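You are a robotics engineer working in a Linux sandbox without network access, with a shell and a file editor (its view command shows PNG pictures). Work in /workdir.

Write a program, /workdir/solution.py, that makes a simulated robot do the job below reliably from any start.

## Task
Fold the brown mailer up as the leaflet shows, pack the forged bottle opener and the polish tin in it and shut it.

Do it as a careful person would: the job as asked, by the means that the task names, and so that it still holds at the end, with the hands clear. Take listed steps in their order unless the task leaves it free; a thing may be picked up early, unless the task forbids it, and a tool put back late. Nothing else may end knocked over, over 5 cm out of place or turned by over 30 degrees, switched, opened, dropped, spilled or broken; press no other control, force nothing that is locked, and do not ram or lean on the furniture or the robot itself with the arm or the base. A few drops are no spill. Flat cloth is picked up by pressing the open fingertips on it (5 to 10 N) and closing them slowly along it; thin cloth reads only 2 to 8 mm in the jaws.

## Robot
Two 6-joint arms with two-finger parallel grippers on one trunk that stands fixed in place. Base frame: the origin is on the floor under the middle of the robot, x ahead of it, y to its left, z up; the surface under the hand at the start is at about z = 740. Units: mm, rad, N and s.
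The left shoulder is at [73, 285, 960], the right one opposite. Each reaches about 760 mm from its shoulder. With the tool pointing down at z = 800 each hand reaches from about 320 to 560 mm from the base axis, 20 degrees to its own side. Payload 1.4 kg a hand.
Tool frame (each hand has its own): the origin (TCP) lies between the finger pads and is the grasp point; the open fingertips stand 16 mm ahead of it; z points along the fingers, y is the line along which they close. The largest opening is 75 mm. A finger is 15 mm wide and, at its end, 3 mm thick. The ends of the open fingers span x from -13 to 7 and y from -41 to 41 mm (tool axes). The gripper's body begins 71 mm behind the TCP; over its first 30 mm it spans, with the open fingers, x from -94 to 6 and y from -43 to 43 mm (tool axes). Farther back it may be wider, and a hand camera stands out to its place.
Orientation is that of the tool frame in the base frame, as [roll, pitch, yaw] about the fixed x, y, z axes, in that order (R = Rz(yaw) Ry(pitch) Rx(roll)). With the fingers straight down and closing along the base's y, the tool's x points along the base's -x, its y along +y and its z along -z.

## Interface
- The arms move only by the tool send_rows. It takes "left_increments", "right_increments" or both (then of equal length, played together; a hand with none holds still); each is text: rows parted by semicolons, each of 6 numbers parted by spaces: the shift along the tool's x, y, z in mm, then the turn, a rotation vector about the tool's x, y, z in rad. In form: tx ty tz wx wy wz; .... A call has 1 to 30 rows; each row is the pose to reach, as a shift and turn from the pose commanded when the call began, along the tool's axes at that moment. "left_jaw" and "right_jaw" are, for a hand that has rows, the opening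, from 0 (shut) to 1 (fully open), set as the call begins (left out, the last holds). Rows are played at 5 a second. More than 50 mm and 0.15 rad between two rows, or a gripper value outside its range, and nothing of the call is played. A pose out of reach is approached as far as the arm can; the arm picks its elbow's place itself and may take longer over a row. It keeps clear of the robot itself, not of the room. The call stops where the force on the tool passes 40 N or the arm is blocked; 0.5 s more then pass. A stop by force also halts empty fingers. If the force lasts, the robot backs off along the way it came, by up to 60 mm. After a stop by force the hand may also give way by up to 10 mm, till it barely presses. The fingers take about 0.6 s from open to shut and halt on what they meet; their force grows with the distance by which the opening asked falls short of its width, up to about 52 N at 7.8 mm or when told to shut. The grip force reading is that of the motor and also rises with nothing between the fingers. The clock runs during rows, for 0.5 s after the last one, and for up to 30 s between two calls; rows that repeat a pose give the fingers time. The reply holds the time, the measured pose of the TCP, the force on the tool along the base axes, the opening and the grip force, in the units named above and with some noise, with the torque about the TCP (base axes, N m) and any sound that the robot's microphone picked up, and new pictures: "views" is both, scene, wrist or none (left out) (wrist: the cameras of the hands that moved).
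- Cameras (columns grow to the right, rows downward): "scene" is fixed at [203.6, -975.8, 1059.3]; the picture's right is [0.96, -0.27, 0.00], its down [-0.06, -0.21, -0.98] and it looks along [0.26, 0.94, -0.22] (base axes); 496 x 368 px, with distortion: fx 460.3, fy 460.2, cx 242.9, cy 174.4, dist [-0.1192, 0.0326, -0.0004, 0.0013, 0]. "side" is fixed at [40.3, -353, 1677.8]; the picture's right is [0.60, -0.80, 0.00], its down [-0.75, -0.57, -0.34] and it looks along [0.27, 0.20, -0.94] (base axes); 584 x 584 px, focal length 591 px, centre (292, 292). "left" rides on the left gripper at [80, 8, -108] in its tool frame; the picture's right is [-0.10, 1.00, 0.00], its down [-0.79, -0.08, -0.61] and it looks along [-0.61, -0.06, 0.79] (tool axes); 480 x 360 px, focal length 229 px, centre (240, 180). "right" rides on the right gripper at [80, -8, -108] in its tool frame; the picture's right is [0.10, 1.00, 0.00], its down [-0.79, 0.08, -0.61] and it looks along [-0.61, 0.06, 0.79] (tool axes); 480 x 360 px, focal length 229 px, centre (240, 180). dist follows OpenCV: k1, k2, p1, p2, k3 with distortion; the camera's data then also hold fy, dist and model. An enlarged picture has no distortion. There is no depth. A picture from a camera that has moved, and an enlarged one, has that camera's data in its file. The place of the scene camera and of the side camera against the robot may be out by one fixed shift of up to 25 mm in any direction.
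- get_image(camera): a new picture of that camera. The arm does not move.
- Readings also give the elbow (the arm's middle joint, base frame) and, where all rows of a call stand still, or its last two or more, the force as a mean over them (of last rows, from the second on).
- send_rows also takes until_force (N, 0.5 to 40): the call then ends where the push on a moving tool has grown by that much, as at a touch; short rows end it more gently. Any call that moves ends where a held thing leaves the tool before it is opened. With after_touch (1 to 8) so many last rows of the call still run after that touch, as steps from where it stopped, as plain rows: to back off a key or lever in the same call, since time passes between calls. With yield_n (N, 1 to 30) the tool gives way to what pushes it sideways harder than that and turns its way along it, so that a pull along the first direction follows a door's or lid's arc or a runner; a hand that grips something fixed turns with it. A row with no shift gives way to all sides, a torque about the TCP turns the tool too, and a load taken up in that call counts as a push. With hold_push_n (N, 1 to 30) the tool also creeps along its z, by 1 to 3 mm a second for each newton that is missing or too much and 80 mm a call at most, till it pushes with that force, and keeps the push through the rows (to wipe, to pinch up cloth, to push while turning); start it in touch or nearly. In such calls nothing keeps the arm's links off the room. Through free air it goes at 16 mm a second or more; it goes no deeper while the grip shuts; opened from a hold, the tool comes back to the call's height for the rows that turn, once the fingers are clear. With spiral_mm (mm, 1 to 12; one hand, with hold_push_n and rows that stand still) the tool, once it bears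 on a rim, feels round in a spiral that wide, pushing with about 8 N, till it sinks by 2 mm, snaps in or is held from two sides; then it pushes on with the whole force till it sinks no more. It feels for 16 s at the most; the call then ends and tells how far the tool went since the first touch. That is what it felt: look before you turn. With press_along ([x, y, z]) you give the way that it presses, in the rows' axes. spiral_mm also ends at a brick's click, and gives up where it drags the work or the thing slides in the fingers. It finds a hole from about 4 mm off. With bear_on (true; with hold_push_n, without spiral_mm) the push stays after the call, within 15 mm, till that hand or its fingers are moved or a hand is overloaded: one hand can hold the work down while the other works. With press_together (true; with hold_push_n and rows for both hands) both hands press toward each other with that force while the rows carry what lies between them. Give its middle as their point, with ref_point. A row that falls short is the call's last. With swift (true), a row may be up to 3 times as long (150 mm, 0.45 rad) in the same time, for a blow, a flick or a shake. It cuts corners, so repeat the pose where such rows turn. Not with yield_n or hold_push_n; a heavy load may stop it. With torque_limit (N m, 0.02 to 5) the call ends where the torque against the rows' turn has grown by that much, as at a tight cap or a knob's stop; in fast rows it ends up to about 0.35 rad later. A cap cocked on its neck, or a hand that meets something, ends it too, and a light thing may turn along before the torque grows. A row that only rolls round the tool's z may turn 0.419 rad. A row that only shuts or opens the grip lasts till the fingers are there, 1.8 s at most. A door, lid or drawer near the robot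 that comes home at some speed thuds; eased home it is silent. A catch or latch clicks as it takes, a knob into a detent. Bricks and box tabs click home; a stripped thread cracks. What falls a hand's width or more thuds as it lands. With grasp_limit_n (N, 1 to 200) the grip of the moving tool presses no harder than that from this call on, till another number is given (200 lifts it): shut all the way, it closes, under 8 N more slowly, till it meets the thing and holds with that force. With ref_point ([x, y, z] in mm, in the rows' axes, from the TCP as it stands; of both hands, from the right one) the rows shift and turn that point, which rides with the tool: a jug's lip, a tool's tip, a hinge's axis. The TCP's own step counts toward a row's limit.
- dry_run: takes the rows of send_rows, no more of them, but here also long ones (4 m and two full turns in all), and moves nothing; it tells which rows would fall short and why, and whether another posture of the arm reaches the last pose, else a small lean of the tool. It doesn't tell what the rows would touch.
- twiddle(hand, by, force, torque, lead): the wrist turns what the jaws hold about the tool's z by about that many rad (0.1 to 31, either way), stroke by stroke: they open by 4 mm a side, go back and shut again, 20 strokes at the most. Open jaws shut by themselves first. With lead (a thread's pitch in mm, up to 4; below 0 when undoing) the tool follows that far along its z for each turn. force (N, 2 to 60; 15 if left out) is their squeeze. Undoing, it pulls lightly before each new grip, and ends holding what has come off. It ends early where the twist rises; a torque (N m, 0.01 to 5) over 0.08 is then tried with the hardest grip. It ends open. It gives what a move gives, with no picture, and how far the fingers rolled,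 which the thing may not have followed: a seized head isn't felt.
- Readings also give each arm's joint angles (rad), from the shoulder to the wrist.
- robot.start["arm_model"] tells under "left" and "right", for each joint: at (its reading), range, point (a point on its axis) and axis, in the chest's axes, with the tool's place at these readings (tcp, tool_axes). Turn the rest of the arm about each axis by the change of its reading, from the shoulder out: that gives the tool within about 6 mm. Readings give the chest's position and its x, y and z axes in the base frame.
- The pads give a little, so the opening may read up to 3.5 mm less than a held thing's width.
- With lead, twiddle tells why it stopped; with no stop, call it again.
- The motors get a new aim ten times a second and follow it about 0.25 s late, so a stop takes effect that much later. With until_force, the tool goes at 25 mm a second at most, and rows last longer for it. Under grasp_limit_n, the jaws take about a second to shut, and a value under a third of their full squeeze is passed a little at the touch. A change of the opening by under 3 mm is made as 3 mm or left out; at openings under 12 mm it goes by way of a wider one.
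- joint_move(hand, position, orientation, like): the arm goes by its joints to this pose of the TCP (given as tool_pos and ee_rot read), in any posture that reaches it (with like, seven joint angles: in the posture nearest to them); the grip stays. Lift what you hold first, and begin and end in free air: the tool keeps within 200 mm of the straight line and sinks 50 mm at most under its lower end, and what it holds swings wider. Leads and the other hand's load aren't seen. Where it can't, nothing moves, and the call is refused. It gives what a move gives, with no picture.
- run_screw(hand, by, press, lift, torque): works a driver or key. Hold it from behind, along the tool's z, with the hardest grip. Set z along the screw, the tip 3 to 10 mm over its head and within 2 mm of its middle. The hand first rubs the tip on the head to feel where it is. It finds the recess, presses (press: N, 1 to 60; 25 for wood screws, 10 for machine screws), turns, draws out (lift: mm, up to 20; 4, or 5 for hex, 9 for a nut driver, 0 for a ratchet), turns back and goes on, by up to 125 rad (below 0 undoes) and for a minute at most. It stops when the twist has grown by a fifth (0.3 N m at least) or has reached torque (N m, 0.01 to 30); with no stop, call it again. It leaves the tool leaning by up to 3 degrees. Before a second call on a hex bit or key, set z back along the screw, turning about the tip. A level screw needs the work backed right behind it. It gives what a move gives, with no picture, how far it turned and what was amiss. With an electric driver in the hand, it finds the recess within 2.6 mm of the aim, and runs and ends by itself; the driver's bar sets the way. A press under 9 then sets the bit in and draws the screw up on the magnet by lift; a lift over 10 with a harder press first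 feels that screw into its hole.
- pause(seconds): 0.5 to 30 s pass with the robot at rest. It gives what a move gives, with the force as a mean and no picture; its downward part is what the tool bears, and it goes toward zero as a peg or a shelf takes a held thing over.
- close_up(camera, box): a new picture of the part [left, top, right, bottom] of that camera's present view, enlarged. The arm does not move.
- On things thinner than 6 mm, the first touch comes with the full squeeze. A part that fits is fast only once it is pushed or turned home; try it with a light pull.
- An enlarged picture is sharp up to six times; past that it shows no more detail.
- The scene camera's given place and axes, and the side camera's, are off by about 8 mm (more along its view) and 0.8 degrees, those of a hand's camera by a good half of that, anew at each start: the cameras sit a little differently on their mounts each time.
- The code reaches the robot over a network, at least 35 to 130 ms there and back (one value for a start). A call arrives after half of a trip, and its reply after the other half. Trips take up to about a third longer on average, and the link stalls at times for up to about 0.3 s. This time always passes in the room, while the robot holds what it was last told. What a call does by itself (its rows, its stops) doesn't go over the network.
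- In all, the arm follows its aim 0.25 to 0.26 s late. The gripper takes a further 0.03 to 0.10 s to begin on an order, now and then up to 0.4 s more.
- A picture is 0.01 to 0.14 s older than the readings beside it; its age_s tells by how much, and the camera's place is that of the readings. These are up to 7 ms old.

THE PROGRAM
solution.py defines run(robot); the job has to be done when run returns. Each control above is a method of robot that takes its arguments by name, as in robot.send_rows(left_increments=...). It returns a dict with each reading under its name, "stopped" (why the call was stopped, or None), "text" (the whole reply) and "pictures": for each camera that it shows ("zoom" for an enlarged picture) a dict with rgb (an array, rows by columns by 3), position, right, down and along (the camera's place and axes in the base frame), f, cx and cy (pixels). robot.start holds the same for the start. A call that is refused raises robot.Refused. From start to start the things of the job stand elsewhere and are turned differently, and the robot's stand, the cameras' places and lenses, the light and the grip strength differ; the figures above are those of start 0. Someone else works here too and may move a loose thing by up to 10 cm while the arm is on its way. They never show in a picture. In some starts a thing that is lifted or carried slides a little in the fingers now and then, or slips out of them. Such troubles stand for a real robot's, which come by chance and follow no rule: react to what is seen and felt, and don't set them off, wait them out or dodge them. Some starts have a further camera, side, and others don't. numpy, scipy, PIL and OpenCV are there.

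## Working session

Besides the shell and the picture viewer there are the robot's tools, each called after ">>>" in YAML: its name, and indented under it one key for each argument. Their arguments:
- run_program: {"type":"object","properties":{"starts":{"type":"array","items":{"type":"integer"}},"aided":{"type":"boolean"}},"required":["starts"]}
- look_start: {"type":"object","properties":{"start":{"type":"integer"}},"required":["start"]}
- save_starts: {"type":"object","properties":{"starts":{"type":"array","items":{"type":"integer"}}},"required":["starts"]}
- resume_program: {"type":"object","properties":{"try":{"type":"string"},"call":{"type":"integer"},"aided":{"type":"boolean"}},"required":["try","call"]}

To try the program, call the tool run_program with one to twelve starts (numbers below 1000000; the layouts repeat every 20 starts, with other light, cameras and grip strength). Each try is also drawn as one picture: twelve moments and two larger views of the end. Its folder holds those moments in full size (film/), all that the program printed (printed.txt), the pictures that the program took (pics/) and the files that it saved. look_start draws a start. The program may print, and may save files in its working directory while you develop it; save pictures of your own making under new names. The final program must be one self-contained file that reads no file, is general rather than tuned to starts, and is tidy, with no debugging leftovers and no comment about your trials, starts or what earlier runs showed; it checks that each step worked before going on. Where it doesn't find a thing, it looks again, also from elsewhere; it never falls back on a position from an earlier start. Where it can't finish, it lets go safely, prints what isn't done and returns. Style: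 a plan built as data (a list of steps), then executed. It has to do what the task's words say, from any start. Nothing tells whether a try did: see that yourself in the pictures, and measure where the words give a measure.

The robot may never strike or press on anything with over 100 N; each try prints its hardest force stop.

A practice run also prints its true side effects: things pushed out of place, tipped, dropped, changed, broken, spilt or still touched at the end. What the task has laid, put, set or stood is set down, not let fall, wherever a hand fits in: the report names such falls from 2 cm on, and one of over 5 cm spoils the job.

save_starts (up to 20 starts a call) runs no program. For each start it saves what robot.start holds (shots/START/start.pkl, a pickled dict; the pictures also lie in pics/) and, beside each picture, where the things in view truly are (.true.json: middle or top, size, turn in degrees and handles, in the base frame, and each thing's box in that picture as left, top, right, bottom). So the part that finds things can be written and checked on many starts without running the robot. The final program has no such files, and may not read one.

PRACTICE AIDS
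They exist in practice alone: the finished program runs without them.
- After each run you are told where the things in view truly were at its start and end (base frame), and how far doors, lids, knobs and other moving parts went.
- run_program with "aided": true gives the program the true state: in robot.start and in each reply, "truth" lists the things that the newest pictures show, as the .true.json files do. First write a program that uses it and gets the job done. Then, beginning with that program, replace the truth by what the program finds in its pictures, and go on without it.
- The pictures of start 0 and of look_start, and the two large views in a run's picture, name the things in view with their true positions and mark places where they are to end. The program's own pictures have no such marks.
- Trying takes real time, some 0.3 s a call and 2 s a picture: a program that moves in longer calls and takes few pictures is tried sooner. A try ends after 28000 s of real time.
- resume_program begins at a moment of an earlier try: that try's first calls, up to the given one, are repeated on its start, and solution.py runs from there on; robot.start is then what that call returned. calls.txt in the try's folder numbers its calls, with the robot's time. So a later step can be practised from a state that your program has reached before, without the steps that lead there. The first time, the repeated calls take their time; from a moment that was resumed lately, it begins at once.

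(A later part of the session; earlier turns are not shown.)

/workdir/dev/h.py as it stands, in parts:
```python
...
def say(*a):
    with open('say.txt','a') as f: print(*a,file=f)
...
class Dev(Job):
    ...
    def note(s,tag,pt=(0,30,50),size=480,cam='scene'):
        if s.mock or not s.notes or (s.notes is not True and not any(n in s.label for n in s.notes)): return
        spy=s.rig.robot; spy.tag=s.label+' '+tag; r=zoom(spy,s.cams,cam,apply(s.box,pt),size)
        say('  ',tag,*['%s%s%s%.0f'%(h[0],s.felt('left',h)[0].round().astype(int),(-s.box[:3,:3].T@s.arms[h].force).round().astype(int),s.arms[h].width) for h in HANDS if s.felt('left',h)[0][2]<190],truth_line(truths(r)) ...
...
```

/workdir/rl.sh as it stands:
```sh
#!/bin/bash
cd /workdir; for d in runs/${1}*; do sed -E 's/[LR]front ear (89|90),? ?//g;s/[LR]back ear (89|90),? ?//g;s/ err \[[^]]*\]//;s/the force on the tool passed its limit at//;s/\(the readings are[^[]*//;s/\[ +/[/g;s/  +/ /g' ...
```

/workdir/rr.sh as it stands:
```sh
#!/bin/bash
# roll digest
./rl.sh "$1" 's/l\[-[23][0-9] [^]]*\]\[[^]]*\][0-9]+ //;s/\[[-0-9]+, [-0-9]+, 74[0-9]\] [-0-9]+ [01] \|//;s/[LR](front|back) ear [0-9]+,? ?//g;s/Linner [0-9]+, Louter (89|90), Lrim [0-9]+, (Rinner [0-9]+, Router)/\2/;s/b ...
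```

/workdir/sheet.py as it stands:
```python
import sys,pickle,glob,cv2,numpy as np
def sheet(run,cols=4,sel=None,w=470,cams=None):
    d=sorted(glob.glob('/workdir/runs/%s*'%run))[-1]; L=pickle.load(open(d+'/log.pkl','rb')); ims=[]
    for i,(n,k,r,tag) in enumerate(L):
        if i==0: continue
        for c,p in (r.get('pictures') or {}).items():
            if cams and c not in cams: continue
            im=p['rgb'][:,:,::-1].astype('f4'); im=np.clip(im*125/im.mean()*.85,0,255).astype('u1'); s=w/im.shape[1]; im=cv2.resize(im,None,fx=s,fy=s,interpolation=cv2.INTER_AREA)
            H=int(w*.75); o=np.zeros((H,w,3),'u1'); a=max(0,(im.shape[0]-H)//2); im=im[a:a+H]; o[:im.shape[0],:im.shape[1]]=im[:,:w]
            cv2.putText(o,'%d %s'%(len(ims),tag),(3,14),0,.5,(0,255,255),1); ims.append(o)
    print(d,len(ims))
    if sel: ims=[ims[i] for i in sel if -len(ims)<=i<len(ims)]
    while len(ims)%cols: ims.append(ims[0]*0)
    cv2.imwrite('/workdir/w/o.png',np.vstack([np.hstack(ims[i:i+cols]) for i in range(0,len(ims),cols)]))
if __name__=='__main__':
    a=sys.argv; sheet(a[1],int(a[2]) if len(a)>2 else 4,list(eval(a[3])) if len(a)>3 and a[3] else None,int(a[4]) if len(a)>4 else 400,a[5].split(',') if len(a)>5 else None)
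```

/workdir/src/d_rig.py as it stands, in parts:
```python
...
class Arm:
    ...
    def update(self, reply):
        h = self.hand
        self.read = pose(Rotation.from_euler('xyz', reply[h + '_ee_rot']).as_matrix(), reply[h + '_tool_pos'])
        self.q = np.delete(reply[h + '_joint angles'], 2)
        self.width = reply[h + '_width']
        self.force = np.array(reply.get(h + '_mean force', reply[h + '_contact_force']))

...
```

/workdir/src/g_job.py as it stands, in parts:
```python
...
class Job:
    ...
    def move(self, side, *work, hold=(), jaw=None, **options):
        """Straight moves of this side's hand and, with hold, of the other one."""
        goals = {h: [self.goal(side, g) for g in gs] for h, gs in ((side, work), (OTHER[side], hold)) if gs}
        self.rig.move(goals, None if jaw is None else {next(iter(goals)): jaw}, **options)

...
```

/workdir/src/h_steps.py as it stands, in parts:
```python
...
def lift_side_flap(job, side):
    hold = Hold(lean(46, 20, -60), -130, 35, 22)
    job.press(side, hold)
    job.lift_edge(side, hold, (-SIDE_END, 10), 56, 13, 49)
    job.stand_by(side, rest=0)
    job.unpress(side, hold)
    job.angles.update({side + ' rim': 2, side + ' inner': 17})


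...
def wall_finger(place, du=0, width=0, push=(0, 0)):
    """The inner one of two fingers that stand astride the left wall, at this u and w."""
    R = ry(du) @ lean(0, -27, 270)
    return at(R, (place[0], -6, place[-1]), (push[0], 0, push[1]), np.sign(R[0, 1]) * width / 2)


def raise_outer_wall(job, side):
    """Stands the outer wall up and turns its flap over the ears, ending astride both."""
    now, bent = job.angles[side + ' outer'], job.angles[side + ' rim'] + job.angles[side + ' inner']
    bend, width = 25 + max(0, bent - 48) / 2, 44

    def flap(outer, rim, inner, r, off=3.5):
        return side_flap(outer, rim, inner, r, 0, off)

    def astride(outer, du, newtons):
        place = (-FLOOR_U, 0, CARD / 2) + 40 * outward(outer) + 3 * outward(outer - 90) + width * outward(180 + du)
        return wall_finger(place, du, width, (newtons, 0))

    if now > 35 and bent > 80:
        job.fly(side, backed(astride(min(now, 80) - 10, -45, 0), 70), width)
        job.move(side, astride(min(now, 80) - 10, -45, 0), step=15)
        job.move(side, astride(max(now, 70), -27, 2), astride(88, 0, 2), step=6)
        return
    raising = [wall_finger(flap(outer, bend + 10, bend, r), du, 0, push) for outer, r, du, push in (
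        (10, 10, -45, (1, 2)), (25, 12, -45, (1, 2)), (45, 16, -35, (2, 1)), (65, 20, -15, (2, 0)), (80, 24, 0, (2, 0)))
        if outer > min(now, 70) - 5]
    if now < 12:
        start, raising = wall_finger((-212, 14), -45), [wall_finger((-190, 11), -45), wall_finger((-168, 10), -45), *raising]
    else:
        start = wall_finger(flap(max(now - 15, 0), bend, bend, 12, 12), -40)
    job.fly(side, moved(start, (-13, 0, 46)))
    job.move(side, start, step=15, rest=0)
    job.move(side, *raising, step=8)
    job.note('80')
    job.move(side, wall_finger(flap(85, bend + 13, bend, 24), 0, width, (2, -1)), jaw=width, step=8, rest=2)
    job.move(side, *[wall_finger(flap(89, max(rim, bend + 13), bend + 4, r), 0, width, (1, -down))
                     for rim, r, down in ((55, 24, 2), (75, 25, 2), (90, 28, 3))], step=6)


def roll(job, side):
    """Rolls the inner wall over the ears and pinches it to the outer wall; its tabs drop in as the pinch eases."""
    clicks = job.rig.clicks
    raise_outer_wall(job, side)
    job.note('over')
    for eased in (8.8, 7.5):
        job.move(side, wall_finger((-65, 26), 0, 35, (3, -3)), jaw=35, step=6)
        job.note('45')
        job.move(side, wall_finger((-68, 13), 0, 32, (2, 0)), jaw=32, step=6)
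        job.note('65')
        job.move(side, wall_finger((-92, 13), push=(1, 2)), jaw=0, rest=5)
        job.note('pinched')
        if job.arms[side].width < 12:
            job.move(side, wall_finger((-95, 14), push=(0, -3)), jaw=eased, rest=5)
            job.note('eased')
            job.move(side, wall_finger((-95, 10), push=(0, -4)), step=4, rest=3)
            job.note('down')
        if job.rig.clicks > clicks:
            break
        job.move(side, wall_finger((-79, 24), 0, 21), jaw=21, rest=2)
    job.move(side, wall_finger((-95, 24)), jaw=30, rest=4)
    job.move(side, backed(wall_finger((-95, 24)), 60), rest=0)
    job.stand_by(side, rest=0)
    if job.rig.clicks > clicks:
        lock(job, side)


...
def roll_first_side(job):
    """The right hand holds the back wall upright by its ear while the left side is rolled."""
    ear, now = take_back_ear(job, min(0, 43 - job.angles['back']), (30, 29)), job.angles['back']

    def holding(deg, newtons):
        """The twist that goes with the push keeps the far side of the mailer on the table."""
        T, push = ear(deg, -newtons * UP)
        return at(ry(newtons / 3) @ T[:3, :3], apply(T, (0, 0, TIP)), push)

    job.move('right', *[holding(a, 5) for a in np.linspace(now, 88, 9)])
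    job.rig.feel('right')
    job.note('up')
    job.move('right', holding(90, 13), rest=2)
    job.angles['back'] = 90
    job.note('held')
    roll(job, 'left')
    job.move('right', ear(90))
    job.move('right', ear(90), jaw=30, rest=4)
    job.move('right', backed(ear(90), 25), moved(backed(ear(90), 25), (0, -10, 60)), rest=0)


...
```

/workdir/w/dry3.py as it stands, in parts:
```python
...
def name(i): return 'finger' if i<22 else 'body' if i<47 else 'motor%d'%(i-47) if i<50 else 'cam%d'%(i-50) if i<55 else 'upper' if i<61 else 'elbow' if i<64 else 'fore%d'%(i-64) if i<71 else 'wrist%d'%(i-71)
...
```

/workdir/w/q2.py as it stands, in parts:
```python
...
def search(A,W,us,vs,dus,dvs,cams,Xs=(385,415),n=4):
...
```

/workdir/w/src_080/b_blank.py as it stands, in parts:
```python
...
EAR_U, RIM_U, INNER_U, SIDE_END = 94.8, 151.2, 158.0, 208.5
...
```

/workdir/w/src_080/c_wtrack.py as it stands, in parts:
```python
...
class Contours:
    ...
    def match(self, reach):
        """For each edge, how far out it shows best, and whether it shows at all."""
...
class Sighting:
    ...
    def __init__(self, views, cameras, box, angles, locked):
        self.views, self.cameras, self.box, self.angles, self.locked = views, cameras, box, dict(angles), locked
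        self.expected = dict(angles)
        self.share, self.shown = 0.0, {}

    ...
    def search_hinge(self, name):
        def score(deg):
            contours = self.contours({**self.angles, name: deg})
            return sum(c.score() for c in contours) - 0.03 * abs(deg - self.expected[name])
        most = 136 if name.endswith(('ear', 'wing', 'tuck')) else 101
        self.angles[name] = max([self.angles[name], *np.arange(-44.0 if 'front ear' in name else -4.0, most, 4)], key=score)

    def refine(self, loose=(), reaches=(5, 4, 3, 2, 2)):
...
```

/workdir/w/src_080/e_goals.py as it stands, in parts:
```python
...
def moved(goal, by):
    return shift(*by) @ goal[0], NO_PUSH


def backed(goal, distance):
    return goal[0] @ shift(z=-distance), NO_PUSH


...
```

```bash
cd /workdir && cat src/h_asurvey.py src/h_awares.py; cat res2.sh mk.sh dev/all.py
```

```text
# ---------------------------------------------------------------- looking round
# Poses of the left hand as x, y, height over the table, and its turn inward, pitch and roll.

BLANK_SURVEY = [(300, 230, 280, 35, 5, 0), (380, 230, 240, 80, 0, 0), (400, 260, 280, 30, 15, 0), (270, 200, 260, 70, -10, 0)]
WARE_SURVEY = [(290, 300, 260, 0, 0, 0), (430, 290, 260, 0, 15, 0), (290, 300, 250, 0, -22, 0),
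               (360, 400, 270, -25, 10, 0), (380, 180, 270, 0, 10, 0), (330, 330, 270, 70, 0, 0)]
CLOSE_SURVEY = [(0, 150, 130, 60, 0, 0), (40, 130, 110, 110, 10, -10), (0, 140, 100, 20, -5, 30),
                (20, 140, 120, 0, 25, 0), (-20, 170, 90, 65, -18, 20), (-40, 150, 110, -30, 10, 20),
                (20, 130, 120, 70, 30, -25), (0, 130, 90, 45, 0, 0)]


def views_from(job, place, hands=HANDS, middle=(0, 0)):
    x, y, height, turn, pitch, roll = place
    poses = {h: pose(rz(-SIDE[h] * turn) @ ry(-pitch) @ rx(-SIDE[h] * roll) @ DOWN,
                     (middle[0] + x, middle[1] + SIDE[h] * y, TABLE_Z + height)) for h in hands}
    poses = {h: T for h, T in poses.items() if job.arms[h].joints_for(T) is not None}
    if not poses:
        return []
    job.rig.fly(poses, dict.fromkeys(poses, 75), rest=2, look=True)
    return job.rig.views()


def find_blank(job):
    """Finds the flat blank, and from where it lies the room that the table offers."""
    for place in BLANK_SURVEY:
        found = []
        for view in views_from(job, place):
            camera = job.arms[view.hand].camera(view.q)
            box, score = search_blank(view, camera)
            fit = box is not None and fit_camera(view, inv(box) @ camera, 30)
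            if fit:
                found.append((score, box, view, fit))
        if len(found) == 2 and abs(wrap(place_of(found[0][1])[2] - place_of(found[1][1])[2])) < 15:
            break
    else:
        raise Failed('the blank is not to be seen')
    job.box = between(found[0][1], found[1][1], 0.5)
    return [(view, fit) for _, _, view, fit in found]


def calibrate(job):
    """Learns both arms' errors from close views of the blank, which must lie still meanwhile."""
    calibration = job.calibration
    before = len(calibration.sightings), len(calibration.places), {h: a.errors for h, a in job.arms.items()}
    first = find_blank(job)
    calibration.places.append(place_of(job.box))
    for view, fit in first:
        calibration.add(view, *fit)
    middle = apply(job.box, (0, 40, 0))
    for place in CLOSE_SURVEY[:8 if before[1] else 5]:
        calibration.solve()
        for view in views_from(job, place, middle=(np.clip(middle[0], 300, 430), 0.7 * middle[1])):
            fit = fit_camera(view, inv(on_table(*calibration.places[-1])) @ job.arms[view.hand].camera(view.q), 20)
            if fit:
                calibration.add(view, *fit)
    calibration.solve()
    job.box = on_table(*calibration.places[-1])
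    for arm in job.arms.values():
        arm.calibrated = True
    if not before[1]:
        reach = apply(job.box, FLAT_POINTS)[:, 0]
        job.front = reach.min()
        job.home = on_table(np.clip(reach.max() - 240, 288, 305), 0, -90)
        job.tray = on_table(np.clip(reach.max() - 255, 390, 410), 0, -90)
    then = job.box
    job.look()
    if np.abs(twist(inv(then) @ job.box)).max() > 6:
        del calibration.sightings[before[0]:], calibration.places[before[1]:]
        for hand, errors in before[2].items():
            job.arms[hand].errors = errors
        raise Failed('the blank has moved meanwhile')


# ---------------------------------------------------------------- the wares

Ware = namedtuple('Ware', 'hand width newtons half_length R place')
WARES = {'opener': Ware('right', 18, 200, 50, lean(10, -15, 0), (0, 22)),
         'tin': Ware('left', 49, 30, 0, lean(0, -20, 270), (0, -19))}
LOW_CARRY, HIGH_CARRY = 20, 70
HAND_BODY = np.vstack(gripper_parts(0)[4:])
GRIP_LEANS = [(0, 0), (15, 0), (-15, 0), (0, 14), (0, -14), (15, 14), (15, -14), (28, 0), (-24, 0), (28, 14), (28, -14),
              (38, 0), (0, 25), (0, -25), (25, 25), (25, -25), (43, 0), (47, 0)]
OVER_TRAY = at(lean(0, -12, 180), (-25, -10, 150))
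PARKING = [(x, y) for y in (375, 430, 330) for x in (390, 450, 330, 270)]


def locate(job, name):
    """Looks for a ware in the tray, and then on the table from one place after another."""
    hand = WARES[name].hand
    if job.locked:
        job.rig.fly({hand: job.goal(hand, OVER_TRAY)[0]}, {hand: 75}, rest=2, look=True, grasp_limit_n=200)
        inside_tray = in_tray(name, job.rig.views()[0], job.arms[hand].camera(), job.box)
        job.stand_by(hand, rest=0)
        if inside_tray:
            job.done.add(name)
            return
    for place in WARE_SURVEY:
        for view in views_from(job, place, [hand]):
            found = find_ware(name, view, job.arms[hand].camera(view.q))
            if found:
                job.things[name] = min(found, key=lambda T: np.linalg.norm(T[:2, 3] - job.box[:2, 3]))
                return
    raise Failed(f'the {name} is not to be seen')


def grip_at(R, place, height=0.0, width=20):
    return tip(R, (place[0], place[1], TABLE_Z + 1.5 + height), NO_PUSH, width)


def hover(R, place):
    """Where the hand's camera sees the whole of a ware that it is about to take."""
    return shift(z=35) @ grip_at(R, place)[0] @ shift(x=15, z=-65)


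def off_plate(T):
    """Whether a hand at this pose keeps clear of the robot's own plate."""
    points = apply(T, HAND_BODY)
    return np.hypot(np.maximum(points[:, 0] - 160, 0), np.maximum(points[:, 2] - 856, 0)).min() > 25


def can_pose(arm, T):
    return off_plate(T) and apply(T, HAND_BODY)[:, 2].min() > TABLE_Z + 9 and arm.joints_for(T) is not None


def can_take(arm, R, place):
    return all(can_pose(arm, T) for T in (grip_at(R, place)[0], grip_at(R, place, 35)[0], hover(R, place)))


def bearing_of(R):
    return np.degrees(np.arctan2(R[1, 0], R[0, 0]))


def grips(job, name, lies, R):
    """The ways in which a hand that leans like R, turned about the upright, can take a ware: the easiest first."""
    arm, (x, y, yaw) = job.arms[WARES[name].hand], place_of(lies)
    bearings = (yaw, yaw + 180) if name == 'opener' else range(0, 360, 20)
    found = [turned for turned in (rz(bearing - bearing_of(R)) @ R for bearing in bearings)
             if can_take(arm, turned, (x, y))]
    return sorted(found, key=lambda turned: abs(arm.joints_for(grip_at(turned, (x, y))[0])[5]))


def route(arm, R, start, R_end, end):
    """A low way from one grip to another on which the hand only turns about the upright, or None."""
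    short, s = wrap(bearing_of(R_end) - bearing_of(R)), np.linspace(0, 1, 13)
    early, late = np.minimum(2 * s, 1), np.maximum(2 * s - 1, 0)
    for turn in (short, short - 360 * np.sign(short)):
        for gone, turned in ((s, s), (early, late), (late, early)):
            way = [grip_at(rz(turn * t) @ R, start[:2] + g * (end[:2] - start[:2]), LOW_CARRY) for g, t in zip(gone, turned)]
            if all(can_pose(arm, T) for T, _ in way):
                return way
    return None


def packing_way(job, name, lies):
    """The grip and the low way by which a ware gets beside the tray, or None."""
    ware, box = WARES[name], job.box if job.locked else job.tray
    R_end, beside = box[:3, :3] @ ware.R, apply(box, (-205 * SIDE[ware.hand], -15, 0))
    ways = ((R, route(job.arms[ware.hand], R, lies[:3, 3], R_end, beside)) for R in grips(job, name, lies, R_end))
    return next((way for way in ways if way[1]), None)


def room_from(name, lies, points):
    along, across, _ = apply(inv(lies), points).T
    return np.hypot(np.maximum(np.abs(along) - WARES[name].half_length, 0), across).min()


def in_the_way(job, name, lies):
    """Whether a ware that lies there is in the way of the blank or the fingers."""
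    start, way = place_of(job.box @ shift(*MIDDLE)), way_home(job)
    work = [on_table(x, 0, -90) for x in np.linspace(job.home[0, 3], job.tray[0, 3], 5)]
    swept = [on_table(*(start + way * (s, s, t))) @ shift(*-MIDDLE)
             for s in np.linspace(0, 1, 7) for t in np.linspace(0, 1, 2 + int(abs(way[2]) / 8))]
    fingers = [(u, v, 0) for u in (-255, 255) for v in (-40, 0, 40)]
    points = np.vstack([apply(box, FLAT_POINTS[::3]) for box in work + swept] + [apply(box, fingers) for box in work])
    return room_from(name, lies, points) < 45


def parking_way(job, name, lies):
    """The grip and the low way by which a ware gets to a free place from which it can be packed, or part of the way."""
    ware, (x, y, yaw) = WARES[name], place_of(lies)
    arm = job.arms[ware.hand]
    takes = [R for along, across in GRIP_LEANS for R in grips(job, name, lies, lean(along, across, 0))][:8]
    spots = [np.array([px, py * SIDE[ware.hand]]) for px, py in PARKING if px > job.front + 80]
    places = [on_table(*spot, yaw + turn) for spot in spots for turn in (0, 40, -40, 80, -80)]
    free = (place for place in places if not in_the_way(job, name, place) and packing_way(job, name, place))
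    nearer = (on_table(*((x, y) + 90 * unit(spot - (x, y))), yaw) for spot in spots)
    nearer = (place for place in nearer if room_from(name, place, apply(job.box, FLAT_POINTS)) > 35)
    for place in chained(free, nearer) if takes else ():
        for R in takes:
            R_end = place[:3, :3] @ lies[:3, :3].T @ R
            way = can_take(arm, R_end, place[:2, 3]) and route(arm, R, lies[:3, 3], R_end, place[:3, 3])
            if way:
                return R, way
    return None


def is_parked(job, name):
    lies = job.things.get(name)
    return name in job.done or lies is not None and not in_the_way(job, name, lies) and bool(packing_way(job, name, lies))


def check_held(job, name):
    if abs(job.arms[WARES[name].hand].width - WARES[name].width) > 8:
        job.carrying = None
        raise Failed(f'the {name} is not in the hand')


def pick_up(job, name, plan_way):
    """Hovers over a ware till it is seen where it was thought to be, takes it and carries it along the planned way."""
    ware, rig = WARES[name], job.rig
    hand, opening = ware.hand, min(75, ware.width + 30)
    for _ in range(4):
        lies = job.things[name]
        planned = plan_way(job, name, lies)
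        if not planned:
            raise Failed(f'the {name} cannot be taken where it lies')
        rig.fly({hand: hover(planned[0], lies[:2, 3])}, {hand: 75}, rest=2, look=True, grasp_limit_n=200)
        found = [T for T in find_ware(name, rig.views()[0], job.arms[hand].camera())
                 if np.linalg.norm(T[:2, 3] - lies[:2, 3]) < 150]
        if not found:
            locate(job, name)
            continue
        job.things[name] = found[0]
        turn = wrap(place_of(found[0])[2] - place_of(lies)[2], 180) if name == 'opener' else 0
        if np.linalg.norm(found[0][:2, 3] - lies[:2, 3]) < 20 and abs(turn) < 12:
            break
    else:
        raise Failed(f'the {name} is not where it was seen')
    start, (R, way) = found[0][:2, 3], planned
    R = rz(turn) @ R if can_take(job.arms[hand], rz(turn) @ R, start) else R
    rig.move({hand: [grip_at(R, start, 35)]}, {hand: opening}, rest=0)
    rig.move({hand: [grip_at(R, start, 8, opening)]}, step=15, rest=0)
    rig.bear({hand: grip_at(R, start, -1.5, opening)[0]}, 5)
    rig.move({hand: [grip_at(R, start, 0, opening)]}, rest=0)
    rig.move({hand: [grip_at(R, start, 0, ware.width)]}, {hand: 0}, step=1.5, rest=6, grasp_limit_n=ware.newtons)
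    rig.still_jaws(hand)
    job.note('gripped', pt=apply(inv(job.box), (*start, 750)), size=300)
    del job.things[name]
    check_held(job, name)
    job.carrying = hand
    rig.move({hand: [grip_at(R, start, LOW_CARRY)]}, step=10, rest=0)
    rig.move({hand: way[1:]}, rest=0)
    check_held(job, name)
    return way[-1][0][:3, :3]


def set_down(job, name, R, place, height):
    hand, rig = WARES[name].hand, job.rig
    width = WARES[name].width
    rig.move({hand: [grip_at(R, place, height + 12, width)]}, step=12, rest=0)
    rig.bear({hand: grip_at(R, place, height, width)[0]}, 3, 6)
    rig.move({hand: [grip_at(R, place, height, width)]}, rest=0)
    job.note('set', pt=apply(inv(job.box), (*place[:2], 750)), size=300)
    check_held(job, name)
    job.carrying = None
    rig.move({hand: [grip_at(R, place, height + 1, width + 10)]}, {hand: width + 10}, rest=4, grasp_limit_n=200)
    rig.move({hand: [backed(grip_at(R, place, height), 35), shift(z=height) @ hover(R, place)]}, step=15, rest=0)


def park(job, name):
    """Puts a ware aside, out of the way of the folding."""
    arm = job.arms[WARES[name].hand]
    R = pick_up(job, name, parking_way)
    set_down(job, name, R, apply(arm.tool(arm.aim), (0, 0, TIP)), 0)


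def pack(job, name):
    ware = WARES[name]
    R = pick_up(job, name, packing_way)
    beside, place = apply(job.box, (-205 * SIDE[ware.hand], -15, 0)), apply(job.box, (*ware.place, 0))
    job.rig.move({ware.hand: [grip_at(R, beside, HIGH_CARRY), grip_at(R, place, HIGH_CARRY)]}, rest=0)
    check_held(job, name)
    set_down(job, name, R, place, CARD)


#!/bin/bash
# res2.sh "RUN:N RUN:N ..." NOTES STOP most [extra]: picks the checkpoint whose arm readings match the resumed state
cd /workdir; cat > /tmp/r.py <<EOT
def main(job):
    job.pick('$1'.split()); job.notes=$2; job.stop=$3; job.most=${4:-99}
    ${5:-pass}
    execute(job,build_plan())
EOT
./mk.sh /tmp/r.py
#!/bin/bash
cd /workdir; cat src/[a-h]_*.py dev/h.py "$@" > solution.py; python3 -c "import ast;ast.parse(open('solution.py').read())"
def main(job):
    job.notes=['shut','roll']
    execute(job,build_plan())
```

```bash
cd /workdir && ls runs | tail -22 | tr '\n' ' '; for r in 082_start2 090; do ./rr.sh $r 200 | grep -E "^ (80|over|45|65|pinched|eased|down|up|held)|roll|seat" | cut -c1-170 | head -24; done
```

```text
082_start19 082_start2 082_start6 082_start8 083_start6 084_start6 085_start6 086_start6 087_start14 088_start14 089_start6 090_start14 091_start0 091_start1 091_start11 091_start12 091_start18 091_start19 091_start3 091_start6 091_start8 091_start9 OK roll_first_side #0 n=266 t=640 0.79 [378. -10. -91.]
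OK roll_second_side #0 n=291 t=691 0.80 [378. -10. -91.] Rrim 82/88 Rinner 98/91
 pinched l[-179 1 24][1 0 -1]2 r[-134 36 8][-1 -3 -27]0  Linner 35, Lrim 10
```

```bash
cd /workdir && for r in 090_start14 089_start6 088_start14; do echo $r; grep -E "^ +(80|over|45|65|pinched|eased|down|up|held)|roll|seat|~~" runs/$r/say.txt | sed -E 's/[LR](front|back) ear [0-9]+,? ?//g' | cut -c1-200 | head -16; done
```

```text
090_start14
   pinched l[-179    1   24][ 1  0 -1]2 r[-134   36    8][ -1  -3 -27]0 [320, -18, 742] -84 0 | Linner 35, Lrim 10
089_start6
   pinched l[135  33  11][  2  -1 -27]0 r[178  12  22][0 0 0]2 [303, -11, 742] -88 0 | Rinner 40, Rrim 4
088_start14
resumed 082_start14:265:roll_the_right 0.0000
   80 l[-27 -15   3][  2   3 -30]0 r[85 -7 80][-2  2  0]0 [395, -14, 741] -92 0 | back 86, front 88, Linner 93, Louter 89, Lrim 86, Rinner 30, Router 80, Rrim 33
   over l[-27 -15   3][  3   3 -32]0 r[83 -6 47][ 0  0 -4]45 [395, -14, 741] -92 0 | back 86, front 88, Linner 93, Louter 89, Lrim 86, Rinner 47, Router 90, Rrim 70
   45 l[-27 -15   3][  3   4 -31]0 r[80 -7 28][-3  2 -3]35 [395, -14, 741] -92 0 | back 86, front 88, Linner 93, Louter 89, Lrim 86, Rinner 45, Router 90, Rrim 94
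   65 l[-27 -15   3][  3   4 -31]0 r[82 -4 18][-3  1 -4]32 [395, -14, 741] -92 0 | back 86, front 88, Linner 93, Louter 89, Lrim 86, Rinner 52, Router 90, Rrim 98
   pinched l[-27 -15   3][  3   4 -31]0 r[93 -5 17][-1  0 -3]8 [395, -14, 741] -92 0 | back 86, front 88, Linner 93, Louter 89, Lrim 86, Rinner 109, Router 90, Rrim 71
   eased l[-27 -15   3][  3   3 -30]0 r[ 95 -10  13][ 1  1 -1]9 [395, -14, 741] -92 0 | back 86, front 88, Linner 93, Louter 89, Lrim 86, Rinner 106, Router 90, Rrim 75
  ~~ 286 heard: click, click
   down l[-27 -15   3][  3   3 -30]0 r[94 -9 10][ 1  1 -5]9 [395, -14, 741] -92 0 | back 89, front 89, Linner 93, Louter 90, Lrim 86, Rinner 100, Router 90, Rrim 81
OK  roll_second_side #0 n=292 t=683 0.80 [387. -14. -92.] err [ 1.2  0.3 -0.1]
   seated r[93 -4 58][  1   2 -25]0 [397, -16, 741] -92 0 | back 89, front 89, Linner 93, Lrim 86, Rinner 88, Router 90, Rrim 92
OK  seat r #0 n=301 t=699 0.81 [387. -15. -92.] err [ 0.8 -0.5  0.3] Rrim 84/91 Rinner 96/89
```

```bash
cd /workdir && cp -r src w/src_091 && python3 - <<'E'
import re
def sub(f,a,b):
    s=open(f).read(); assert s.count(a)==1,(f,a,s.count(a)); open(f,'w').write(s.replace(a,b))
f='src/h_steps.py'
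sub(f,"(-SIDE_END, 10), 56, 13, 49)","(-SIDE_END, 10), 56, 13, 44)")
sub(f,"""    bend, width = 25 + max(0, bent - 48) / 2, 44
""","""    bend, width = max(25, bent / 2), 44
""")
sub(f,"""    raising = [wall_finger(flap(outer, bend + 10, bend, r), du, 0, push) for outer, r, du, push in (
        (10, 10, -45, (1, 2)), (25, 12, -45, (1, 2)), (45, 16, -35, (2, 1)), (65, 20, -15, (2, 0)), (80, 24, 0, (2, 0)))
        if outer > min(now, 70) - 5]
    if now < 12:
        start, raising = wall_finger((-212, 14), -45), [wall_finger((-190, 11), -45), wall_finger((-168, 10), -45), *raising]
    else:
        start = wall_finger(flap(max(now - 15, 0), bend, bend, 12, 12), -40)
""","""    raising = [wall_finger(flap(outer, bend + 6, bend, r), du, 0, push) for outer, r, du, push in (
        (10, 3, -45, (4.5, 2)), (25, 3, -45, (4.5, 2)), (45, 5, -35, (4, 1)), (65, 14, -15, (3, 0)), (80, 24, 0, (2, 0)))
        if outer > min(now, 70) - 5]
    if now < 12:
        start = wall_finger((-212, 14), -45)
        raising = [wall_finger((-190, 8), -45), wall_finger((-168, 6), -45), wall_finger((-162, 6), -45, 0, (4.5, 0)), *raising]
    else:
        start = wall_finger(flap(max(now - 15, 0), bend, bend, 4, 12), -40)
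""")
sub(f,"""    job.move(side, *raising, step=8)
    job.note('80')
""","""    job.move(side, *raising[:3], step=6)
    job.note('0')
    job.move(side, *raising[3:-2], step=6)
    job.note('45')
    job.move(side, *raising[-2:], step=6)
    job.note('80')
""")
sub(f,'''its tabs drop in as the pinch eases."""
    clicks = job.rig.clicks
''','''its tabs drop in as the pinch eases."""
    clicks, rolled = job.rig.clicks, False
''')
sub(f,"""        if job.arms[side].width < 12:
""","""        if job.arms[side].width < 6:
            break
        rolled = job.arms[side].width < 12
        if rolled:
""")
sub(f,"""    if job.rig.clicks > clicks:
        lock(job, side)


def lock""","""    if rolled:
        job.angles.update({side + ' outer': 90, side + ' rim': 84, side + ' inner': 96})
    if job.rig.clicks > clicks:
        lock(job, side)
    return rolled


def lock""")
sub(f,"""    roll(job, 'left')
    job.move('right', ear(90))
    job.move('right', ear(90), jaw=30, rest=4)
    job.move('right', backed(ear(90), 25), moved(backed(ear(90), 25), (0, -10, 60)), rest=0)
""","""    left_at = job.angles['back'] = 90 if roll(job, 'left') else min(now + 5, 90)
    job.move('right', *[ear(a) for a in np.linspace(90, left_at, 9)])
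    job.move('right', ear(left_at), jaw=30, rest=4)
    job.move('right', backed(ear(left_at), 25), moved(backed(ear(left_at), 25), (0, -10, 60)), rest=0)
""")
f='src/c_wtrack.py'
sub(f,"""        self.views, self.cameras, self.box, self.angles, self.locked = views, cameras, box, dict(angles), locked
        self.expected = dict(angles)
""","""        self.views, self.cameras, self.box, self.angles = views, cameras, box, dict(angles)
        self.expected, self.locked = dict(angles), locked | {'left rim', 'right rim'}
""")
sub(f,"""        def score(deg):
            contours = self.contours({**self.angles, name: deg})
            return sum(c.score() for c in contours) - 0.03 * abs(deg - self.expected[name])
        most = 136 if name.endswith(('ear', 'wing', 'tuck')) else 101
        self.angles[name] = max([self.angles[name], *np.arange(-44.0 if 'front ear' in name else -4.0, most, 4)], key=score)
""","""        \"\"\"Tries a hinge through its range. A rim is too narrow to be told apart: it turns as its inner wall does.\"\"\"
        rim = name.replace('inner', 'rim')

        def turned(deg):
            return {**self.angles, rim: self.angles[rim] + deg - self.angles[name], name: deg}

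        def score(deg):
            return sum(c.score() for c in self.contours(turned(deg))) - 0.03 * abs(deg - self.expected[name])

        most = 136 if name.endswith(('ear', 'wing', 'tuck')) else 101
        tried = np.arange(-44.0 if 'front ear' in name else -4.0, most, 4 if rim == name else 2)
        self.angles = turned(max([self.angles[name], *tried], key=score))
""")
E
./res2.sh "091_start9:262:roll_the_left" "['shut','roll']" None 30 "job.angles.update({'left rim':29,'left inner':27,'right rim':29,'right inner':25})"
```

```text
(no output)
```

>>> resume_program:
  try: "091_start9"
  call: 262
  aided: true

```text
start 9: the program ran to its end; ended at 755 s after 97 calls; force stops 0; side effects: none; picture: runs/092_start9/film.png
truly, at the start (base frame, mm): brown mailer middle [349.0, 1.0, 741.0], turned -55.0 degrees; forged bottle opener middle [564.0, -407.0, 750.0], turned -67.0 degrees; brown mailer inside top [353.0, 3.0, 743.0], turned -55.0 degrees; polish tin middle [275.0, 334.0, 750.0], turned 74.0 degrees; brown mailer right front ear middle [351.0, -144.0, 741.0], turned to -0.0 degrees (shut 90.0, open 0.0); brown mailer left outer wall middle [278.0, 103.0, 741.0], turned to -0.0 degrees (shut 90.0, open 0.0); brown mailer left wall top middle [261.0, 128.0, 741.0], turned to 0.0 degrees (shut 90.0, open 0.0); brown mailer left front ear middle [214.0, 52.0, 741.0], turned to -0.0 degrees (shut 90.0, open 0.0); brown mailer left inner wall middle [244.0, 152.0, 741.0], turned to 0.0 degrees (shut 90.0, open 0.0); brown mailer front wall middle [281.0, -47.0, 741.0], turned to 0.0 degrees (shut 90.0, open 0.0); brown mailer left back ear middle [348.0, 145.0, 741.0], turned to 0.0 degrees (shut 90.0, open 0.0);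 brown mailer right outer wall middle [421.0, -102.0, 741.0], turned to -0.0 degrees (shut 90.0, open 0.0); brown mailer right wall top middle [438.0, -127.0, 741.0], turned to 0.0 degrees (shut 90.0, open 0.0); brown mailer right inner wall middle [454.0, -151.0, 741.0], turned to 0.0 degrees (shut 90.0, open 0.0); brown mailer back wall middle [418.0, 48.0, 741.0], turned to -0.0 degrees (shut 90.0, open 0.0); brown mailer left lid wing middle [425.0, 182.0, 741.0], turned to 0.0 degrees (shut 90.0, open 0.0)
truly, at the end (base frame, mm): brown mailer middle [344.0, -64.0, 781.0], turned -92.0 degrees; forged bottle opener middle [391.0, -379.0, 750.0], turned -69.0 degrees; brown mailer inside top [347.0, -64.0, 779.0], turned -92.0 degrees; polish tin middle [275.0, 334.0, 750.0], turned 74.0 degrees; brown mailer right inner wall middle [355.0, -237.0, 799.0], turned to 24.1 degrees (shut 90.0, open 0.0); brown mailer right front ear middle [334.0, -158.0, 828.0], turned to 90.9 degrees (shut 90.0, open 0.0); brown mailer right wall top middle [340.0, -218.0, 783.0], turned to 28.7 degrees (shut 90.0, open 0.0); brown mailer right outer wall middle [339.0, -188.0, 781.0], turned to 0.7 degrees (shut 90.0, open 0.0); brown mailer right back ear middle [406.0, -161.0, 767.0], turned to 89.6 degrees (shut 90.0, open 0.0); brown mailer left wall top middle [379.0, 67.0, 813.0], turned to 34.7 degrees (shut 90.0, open 0.0); brown mailer front wall middle [317.0, -62.0, 842.0], turned to 79.1 degrees (shut 90.0, open 0.0); brown mailer left inner wall middle [388.0, 43.0, 823.0], turned to 70.4 degrees (shut 90.0, open 0.0); brown mailer left front ear middle [341.0, 33.0, 827.0], turned to 87.8 degrees (shut 90.0, open 0.0); brown mailer left outer wall middle [362.0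, 51.0, 796.0], turned to 51.3 degrees (shut 90.0, open 0.0); brown mailer right lid wing middle [490.0, -175.0, 742.0], turned to 0.2 degrees (shut 90.0, open 0.0); brown mailer left back ear middle [413.0, 29.0, 766.0], turned to 90.1 degrees (shut 90.0, open 0.0)
truly, parts that move: brown mailer right front ear turns from 90 (shut) to 0 (open) degrees: -0 at the start, -5.2 to 159.5 on the way, 90.9 at the end; brown mailer left outer wall turns from 90 (shut) to 0 (open) degrees: -0 at the start, -0.2 to 90.5 on the way, 51.3 at the end; brown mailer left wall top turns from 90 (shut) to 0 (open) degrees: 0 at the start, -0.2 to 65.4 on the way, 34.7 at the end; brown mailer left front ear turns from 90 (shut) to 0 (open) degrees: -0 at the start, -5.2 to 160.1 on the way, 87.8 at the end; brown mailer left inner wall turns from 90 (shut) to 0 (open) degrees: 0 at the start, -0.4 to 122.5 on the way, 70.4 at the end; brown mailer front wall turns from 90 (shut) to 0 (open) degrees: 0 at the start, 0 to 138.4 on the way, 79.1 at the end; brown mailer left back ear turns from 90 (shut) to 0 (open) degrees: 0 at the start, -0.1 to 154.3 on the way, 90.1 at the end; brown mailer right outer wall turns from 90 (shut) to 0 (open) degrees: -0 at the start, -0.2 to 4.5 on the way, 0.7 at the end
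```

```bash
cd /workdir; ./rr.sh 092_start9 60 | cut -c1-200;  python3 sheet.py 092_start9 4 'range(2,14)' 400 zoom
```

```text
resumed 091_start9:262:roll_the_left 0.0000
 up r[90 31 33][-1 -1 -5]2  back 88, front 83, Rinner 24, Rrim 29
 held r[87 33 34][-2 1 -12]2  front 83, Rinner 24, Rrim 29
 0 l[-158 -9 8][5 0 -2]0 r[87 33 34][-1 0 -12]2  front 83, Linner 29, Louter 3, Lrim 32, Rinner 24, Rrim 29
 45 l[-132 -5 56][3 -1 0]0 r[87 33 33][-2 1 -12]2  front 83, Linner 28, Louter 50, Lrim 36, Rinner 24, Rrim 29
 80 l[-84 -5 79][4 2 0]0 r[87 33 33][-2 0 -12]2  front 83, Linner 36, Louter 75, Lrim 39, Rinner 24, Rrim 29
 over l[-78 -3 46][0 1 -6]44 r[87 33 33][-1 1 -11]2  front 87, Linner 62, Louter 90, Lrim 54, Rinner 24, Rrim 29
 45 l[-79 -7 28][3 1 -4]35 r[87 33 33][-1 0 -11]2  front 83, Linner 82, Louter 90, Lrim 60, Rinner 24, Rrim 29
 65 l[-81 -5 17][1 2 -4]32 r[87 33 33][-2 0 -10]2  front 83, Linner 91, Louter 90, Lrim 62, Rinner 24, Rrim 29
 pinched l[-92 -5 15][1 1 0]9 r[88 33 34][-3 1 -12]2  front 83, Linner 114, Louter 90, Lrim 65, Rinner 24, Rrim 29
 eased l[-92 -2 15][-2 -1 -2]9 r[88 33 34][-3 1 -11]2  front 83, Linner 116, Louter 90, Lrim 64, Rinner 24, Rrim 29
 !! 290 stopped in row 4 (left hand): the held thing left the tool; the commanded pose is now the []
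 down l[-92 -2 13][-1 -2 -12]8 r[89 32 34][-1 -3 -9]2  front 83, Linner 116, Louter 90, Lrim 64, Rinner 24, Rrim 29
 45 l[-79 -10 23][3 0 -1]35 r[88 32 34][0 -1 -10]2  front 82, Linner 96, Louter 90, Lrim 49, Rinner 24, Rrim 29
 65 l[-82 -8 13][1 1 -2]31 r[88 32 34][-1 -2 -9]2  front 82, Linner 102, Louter 90, Lrim 51, Rinner 24, Rrim 29
 pinched l[-93 -8 12][-1 -1 2]8 r[88 31 34][-2 -1 -11]2  front 83, Linner 121, Louter 90, Lrim 58, Rinner 24, Rrim 29
 eased l[-92 -6 13][0 0 0]8 r[88 31 34][-2 -1 -11]2  front 83, Linner 121, Louter 90, Lrim 59, Rinner 24, Rrim 29
 down l[-93 -6 12][1 3 -14]8 r[88 31 34][-2 -1 -10]2  front 83, Linner 120, Louter 90, Lrim 59, Rinner 24, Rrim 29
NOT roll_first_side #0 n=312 t=682 0.72 [374. -13. -92.] back 46/46 /88 Louter 51/52 Lrim 46/35 Linner 59/70
 up r[92 31 34][-1 1 -7]2  back 88, front 82, Rinner 24, Rrim 29
 held r[89 32 35][-3 4 -16]2  front 82, Rinner 24, Rrim 29
 over l[-76 -6 45][3 2 0]44 r[88 33 36][-3 3 -13]2  back 91, front 83, Linner 80, Louter 89, Lrim 40, Rinner 24, Rrim 29
 45 l[-79 -6 28][2 -1 -3]35 r[88 33 35][-2 3 -14]2  back 91, front 82, Linner 95, Louter 90, Lrim 47, Rinner 24, Rrim 29
 65 l[-81 -5 17][3 0 -4]31 r[89 33 36][-3 3 -14]2  back 91, front 82, Linner 103, Louter 90, Lrim 50, Rinner 24, Rrim 29
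 pinched l[-92 -5 14][-2 -2 2]8 r[89 33 35][-2 2 -14]2  back 91, front 83, Linner 122, Louter 90, Lrim 57, Rinner 24, Rrim 29
 eased l[-92 -5 14][-2 -2 0]9 r[89 33 35][-2 2 -13]2  back 91, front 83, Linner 120, Louter 90, Lrim 59, Rinner 24, Rrim 29
 down l[-91 -5 13][0 1 -8]9 r[89 33 35][-2 2 -13]2  back 91, front 83, Linner 119, Louter 90, Lrim 60, Rinner 24, Rrim 29
 45 l[-78 -7 27][1 -1 1]35 r[89 33 35][-3 2 -12]2  back 91, front 82, Linner 98, Louter 90, Lrim 46, Rinner 24, Rrim 29
 65 l[-81 -7 16][2 2 -3]31 r[89 33 35][-2 2 -13]2  back 91, front 82, Linner 104, Louter 89, Lrim 49, Rinner 24, Rrim 29
 pinched l[-91 -5 15][1 1 2]8 r[89 33 35][-2 1 -13]2  back 91, front 83, Linner 122, Louter 90, Lrim 58, Rinner 24, Rrim 29
 eased l[-91 -2 16][-2 1 -3]8 r[89 33 35][-2 2 -12]2  back 91, front 83, Linner 122, Louter 90, Lrim 58, Rinner 24, Rrim 29
 down l[-91 -2 16][-1 3 -13]8 r[89 33 35][-2 1 -11]2  back 91, front 83, Linner 121, Louter 90, Lrim 58, Rinner 24, Rrim 29
FAILED the mailer is not to be seen
real 308 s [344, -64, 781] -92 44 | back 44, front 79, Linner 70, Louter 51, Lrim 35, Rinner 24, Rrim 29
/workdir/runs/092_start9 29
```

View /workdir/w/o.png

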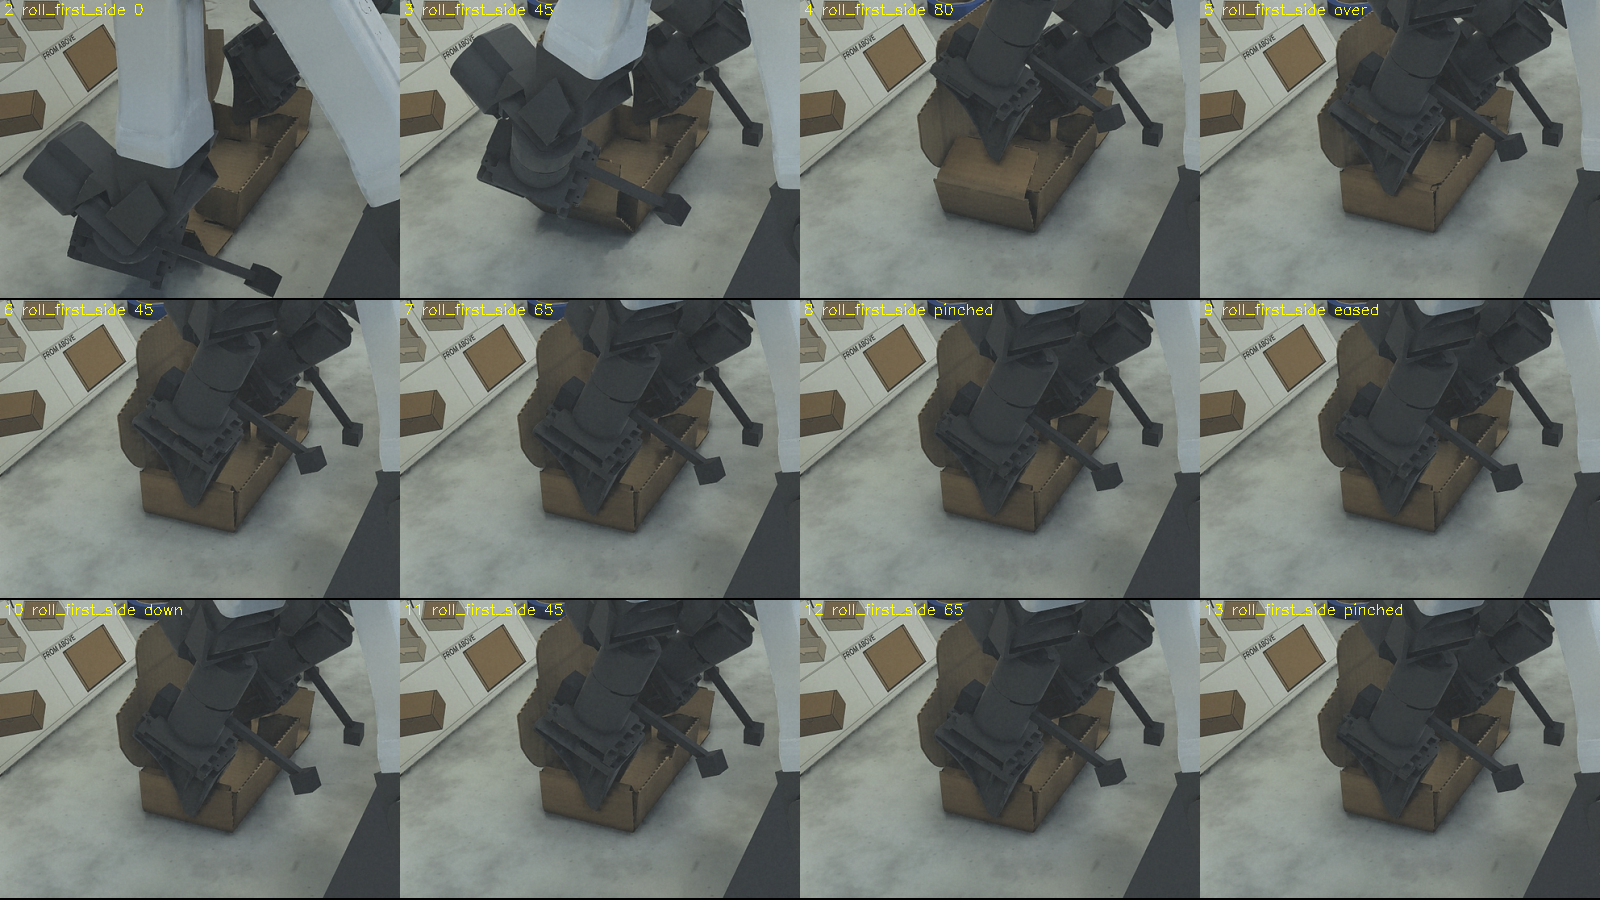

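```bash
cd /workdir && python3 - <<'E'
import glob,re
for f in sorted(glob.glob('runs/0[6-9]*/say.txt')):
    out=[];rest={}
    for l in open(f):
        m=re.match(r'\s+(up|80|over|45|65|pinched|down) l\[(.*?)\]\[(.*?)\](\d+) r\[(.*?)\]\[(.*?)\](\d+)(.*)',l)
        if not m or 'outer' not in l: continue
        pl=[int(x) for x in m[2].split()];pr=[int(x) for x in m[5].split()]
        side='R' if pl[0]>-40 and pl[2]<10 else 'L'
        g=lambda k:(re.search(k+r' (\d+)',l) or [0,'?'])[1]
        if g(side+'outer')=='?' or int(g(side+'outer'))<60: continue
        p,fo=(pl,m[3]) if side=='L' else (pr,m[6])
        if m[1] in('80','over','45','pinched'): out.append('%s%s:%s/%s'%(side,m[1][:2],g(side+'rim'),g(side+'inner'))+('(f%s u%d w%d %s)'%(g('front'),abs(p[0]),p[2],' '.join(fo.split())) if m[1]=='over' else ''))
    if out: print(f.split('/')[1],' '.join(out[:8]))
E
grep -hE "crease_rim|crease_front_ear r" runs/082_start{2,6,14}/say.txt | grep -E "^(OK|NOT)" | cut -c1-150
```

```text
060_start4 L80:30/32 Lov:46/77(f? u87 w49 -1 -2 -2) Lpi:54/125 R80:23/28 Rov:63/37(f? u79 w43 4 -2 4) Rpi:62/39
062_start4 L80:29/31 Lov:77/46(f84 u88 w47 -1 -2 -1) Lpi:69/111 R80:21/26 Rov:47/13(f64 u94 w57 -2 -7 -3) Rpi:145/?
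065_start4 L80:29/31 Lov:77/46(f84 u88 w47 -1 -2 -1) Lpi:68/112 R80:27/33 Rov:70/51(f88 u88 w49 0 1 -7) Rpi:69/111
066_start4 Lov:82/98(f89 u54 w130 1 3 0)
078_start3 L80:25/28 Lov:73/47(f85 u89 w50 1 0 -5) Lpi:68/112 R80:21/40 Rov:58/63(f88 u88 w50 0 -1 -3) Rpi:68/112
081_start6 L80:18/40 Lov:62/65(f84 u90 w47 0 -1 -5) Lpi:68/112
083_start6 L80:28/20 Lov:83/13(f87 u110 w59 7 8 -26)
084_start6 L80:29/22 Lov:76/41(f83 u88 w50 2 2 -4) Lpi:69/111
085_start6 L80:32/25 Lov:81/40(f83 u85 w45 1 0 -4) L45:88/52 Lpi:76/104 R80:20/40 Rov:54/67(f88 u84 w46 -1 -1 -4) R45:65/77 Rpi:68/112
086_start6 R80:21/42 Rov:34/85(f88 u88 w53 -1 0 -3) Rpi:56/124 Rpi:56/123 Rov:38/87(f89 u79 w45 -3 4 0) Rpi:56/123 Rpi:56/123
087_start14 R80:33/31 Rov:69/47(f88 u94 w56 -1 2 -10) R80:43/46 Rov:58/61(f88 u89 w59 -1 5 -27)
088_start14 R80:33/30 Rov:70/47(f88 u83 w47 0 0 -4) R45:94/45 Rpi:71/109
092_start9 L80:39/36 Lov:54/62(f87 u78 w46 0 1 -6) L45:60/82 Lpi:65/114 L45:49/96 Lpi:58/121 Lov:40/80(f83 u76 w45 3 2 0) L45:47/95
OK  crease_rim l #0 n=78 t=178 0.87 [314.   2. -94.] err [-0.  -0.9 -0.5] Lrim 19/19 Linner 21/24
OK  crease_rim r #0 n=110 t=248 0.87 [313.   3. -94.] err [ 0.1 -0.7 -0.4] Rrim 21/19 Rinner 19/22
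OK  crease_front_ear r #0 n=239 t=581 0.79 [377. -10. -91.] err [-1.8 -1.5 -0.1] Rfront ear 95/95
OK  crease_rim l #0 n=104 t=225 0.88 [302.  -8. -86.] err [0.9 0.5 0.3] Lrim 21/22 Linner 19/20
OK  crease_rim r #0 n=136 t=295 0.87 [301.  -8. -86.] err [1.5 1.  0.2] Rrim 19/14 Rinner 24/30
OK  crease_front_ear r #0 n=265 t=627 0.82 [378. -13. -92.] err [0.1 0.4 0.2] Rfront ear 96/95
OK  crease_rim l #0 n=77 t=180 0.88 [306. -14. -85.] err [ 1.2 -0.7  0.1] Lrim 15/17 Linner 23/24
OK  crease_rim r #0 n=109 t=250 0.88 [302. -13. -86.] err [ 1.3 -0.2  0.2] Rrim 17/21 Rinner 22/22
OK  crease_front_ear r #0 n=238 t=583 0.76 [383. -13. -91.] err [ 0.8 -0.4  0.1] Rfront ear 96/95
```

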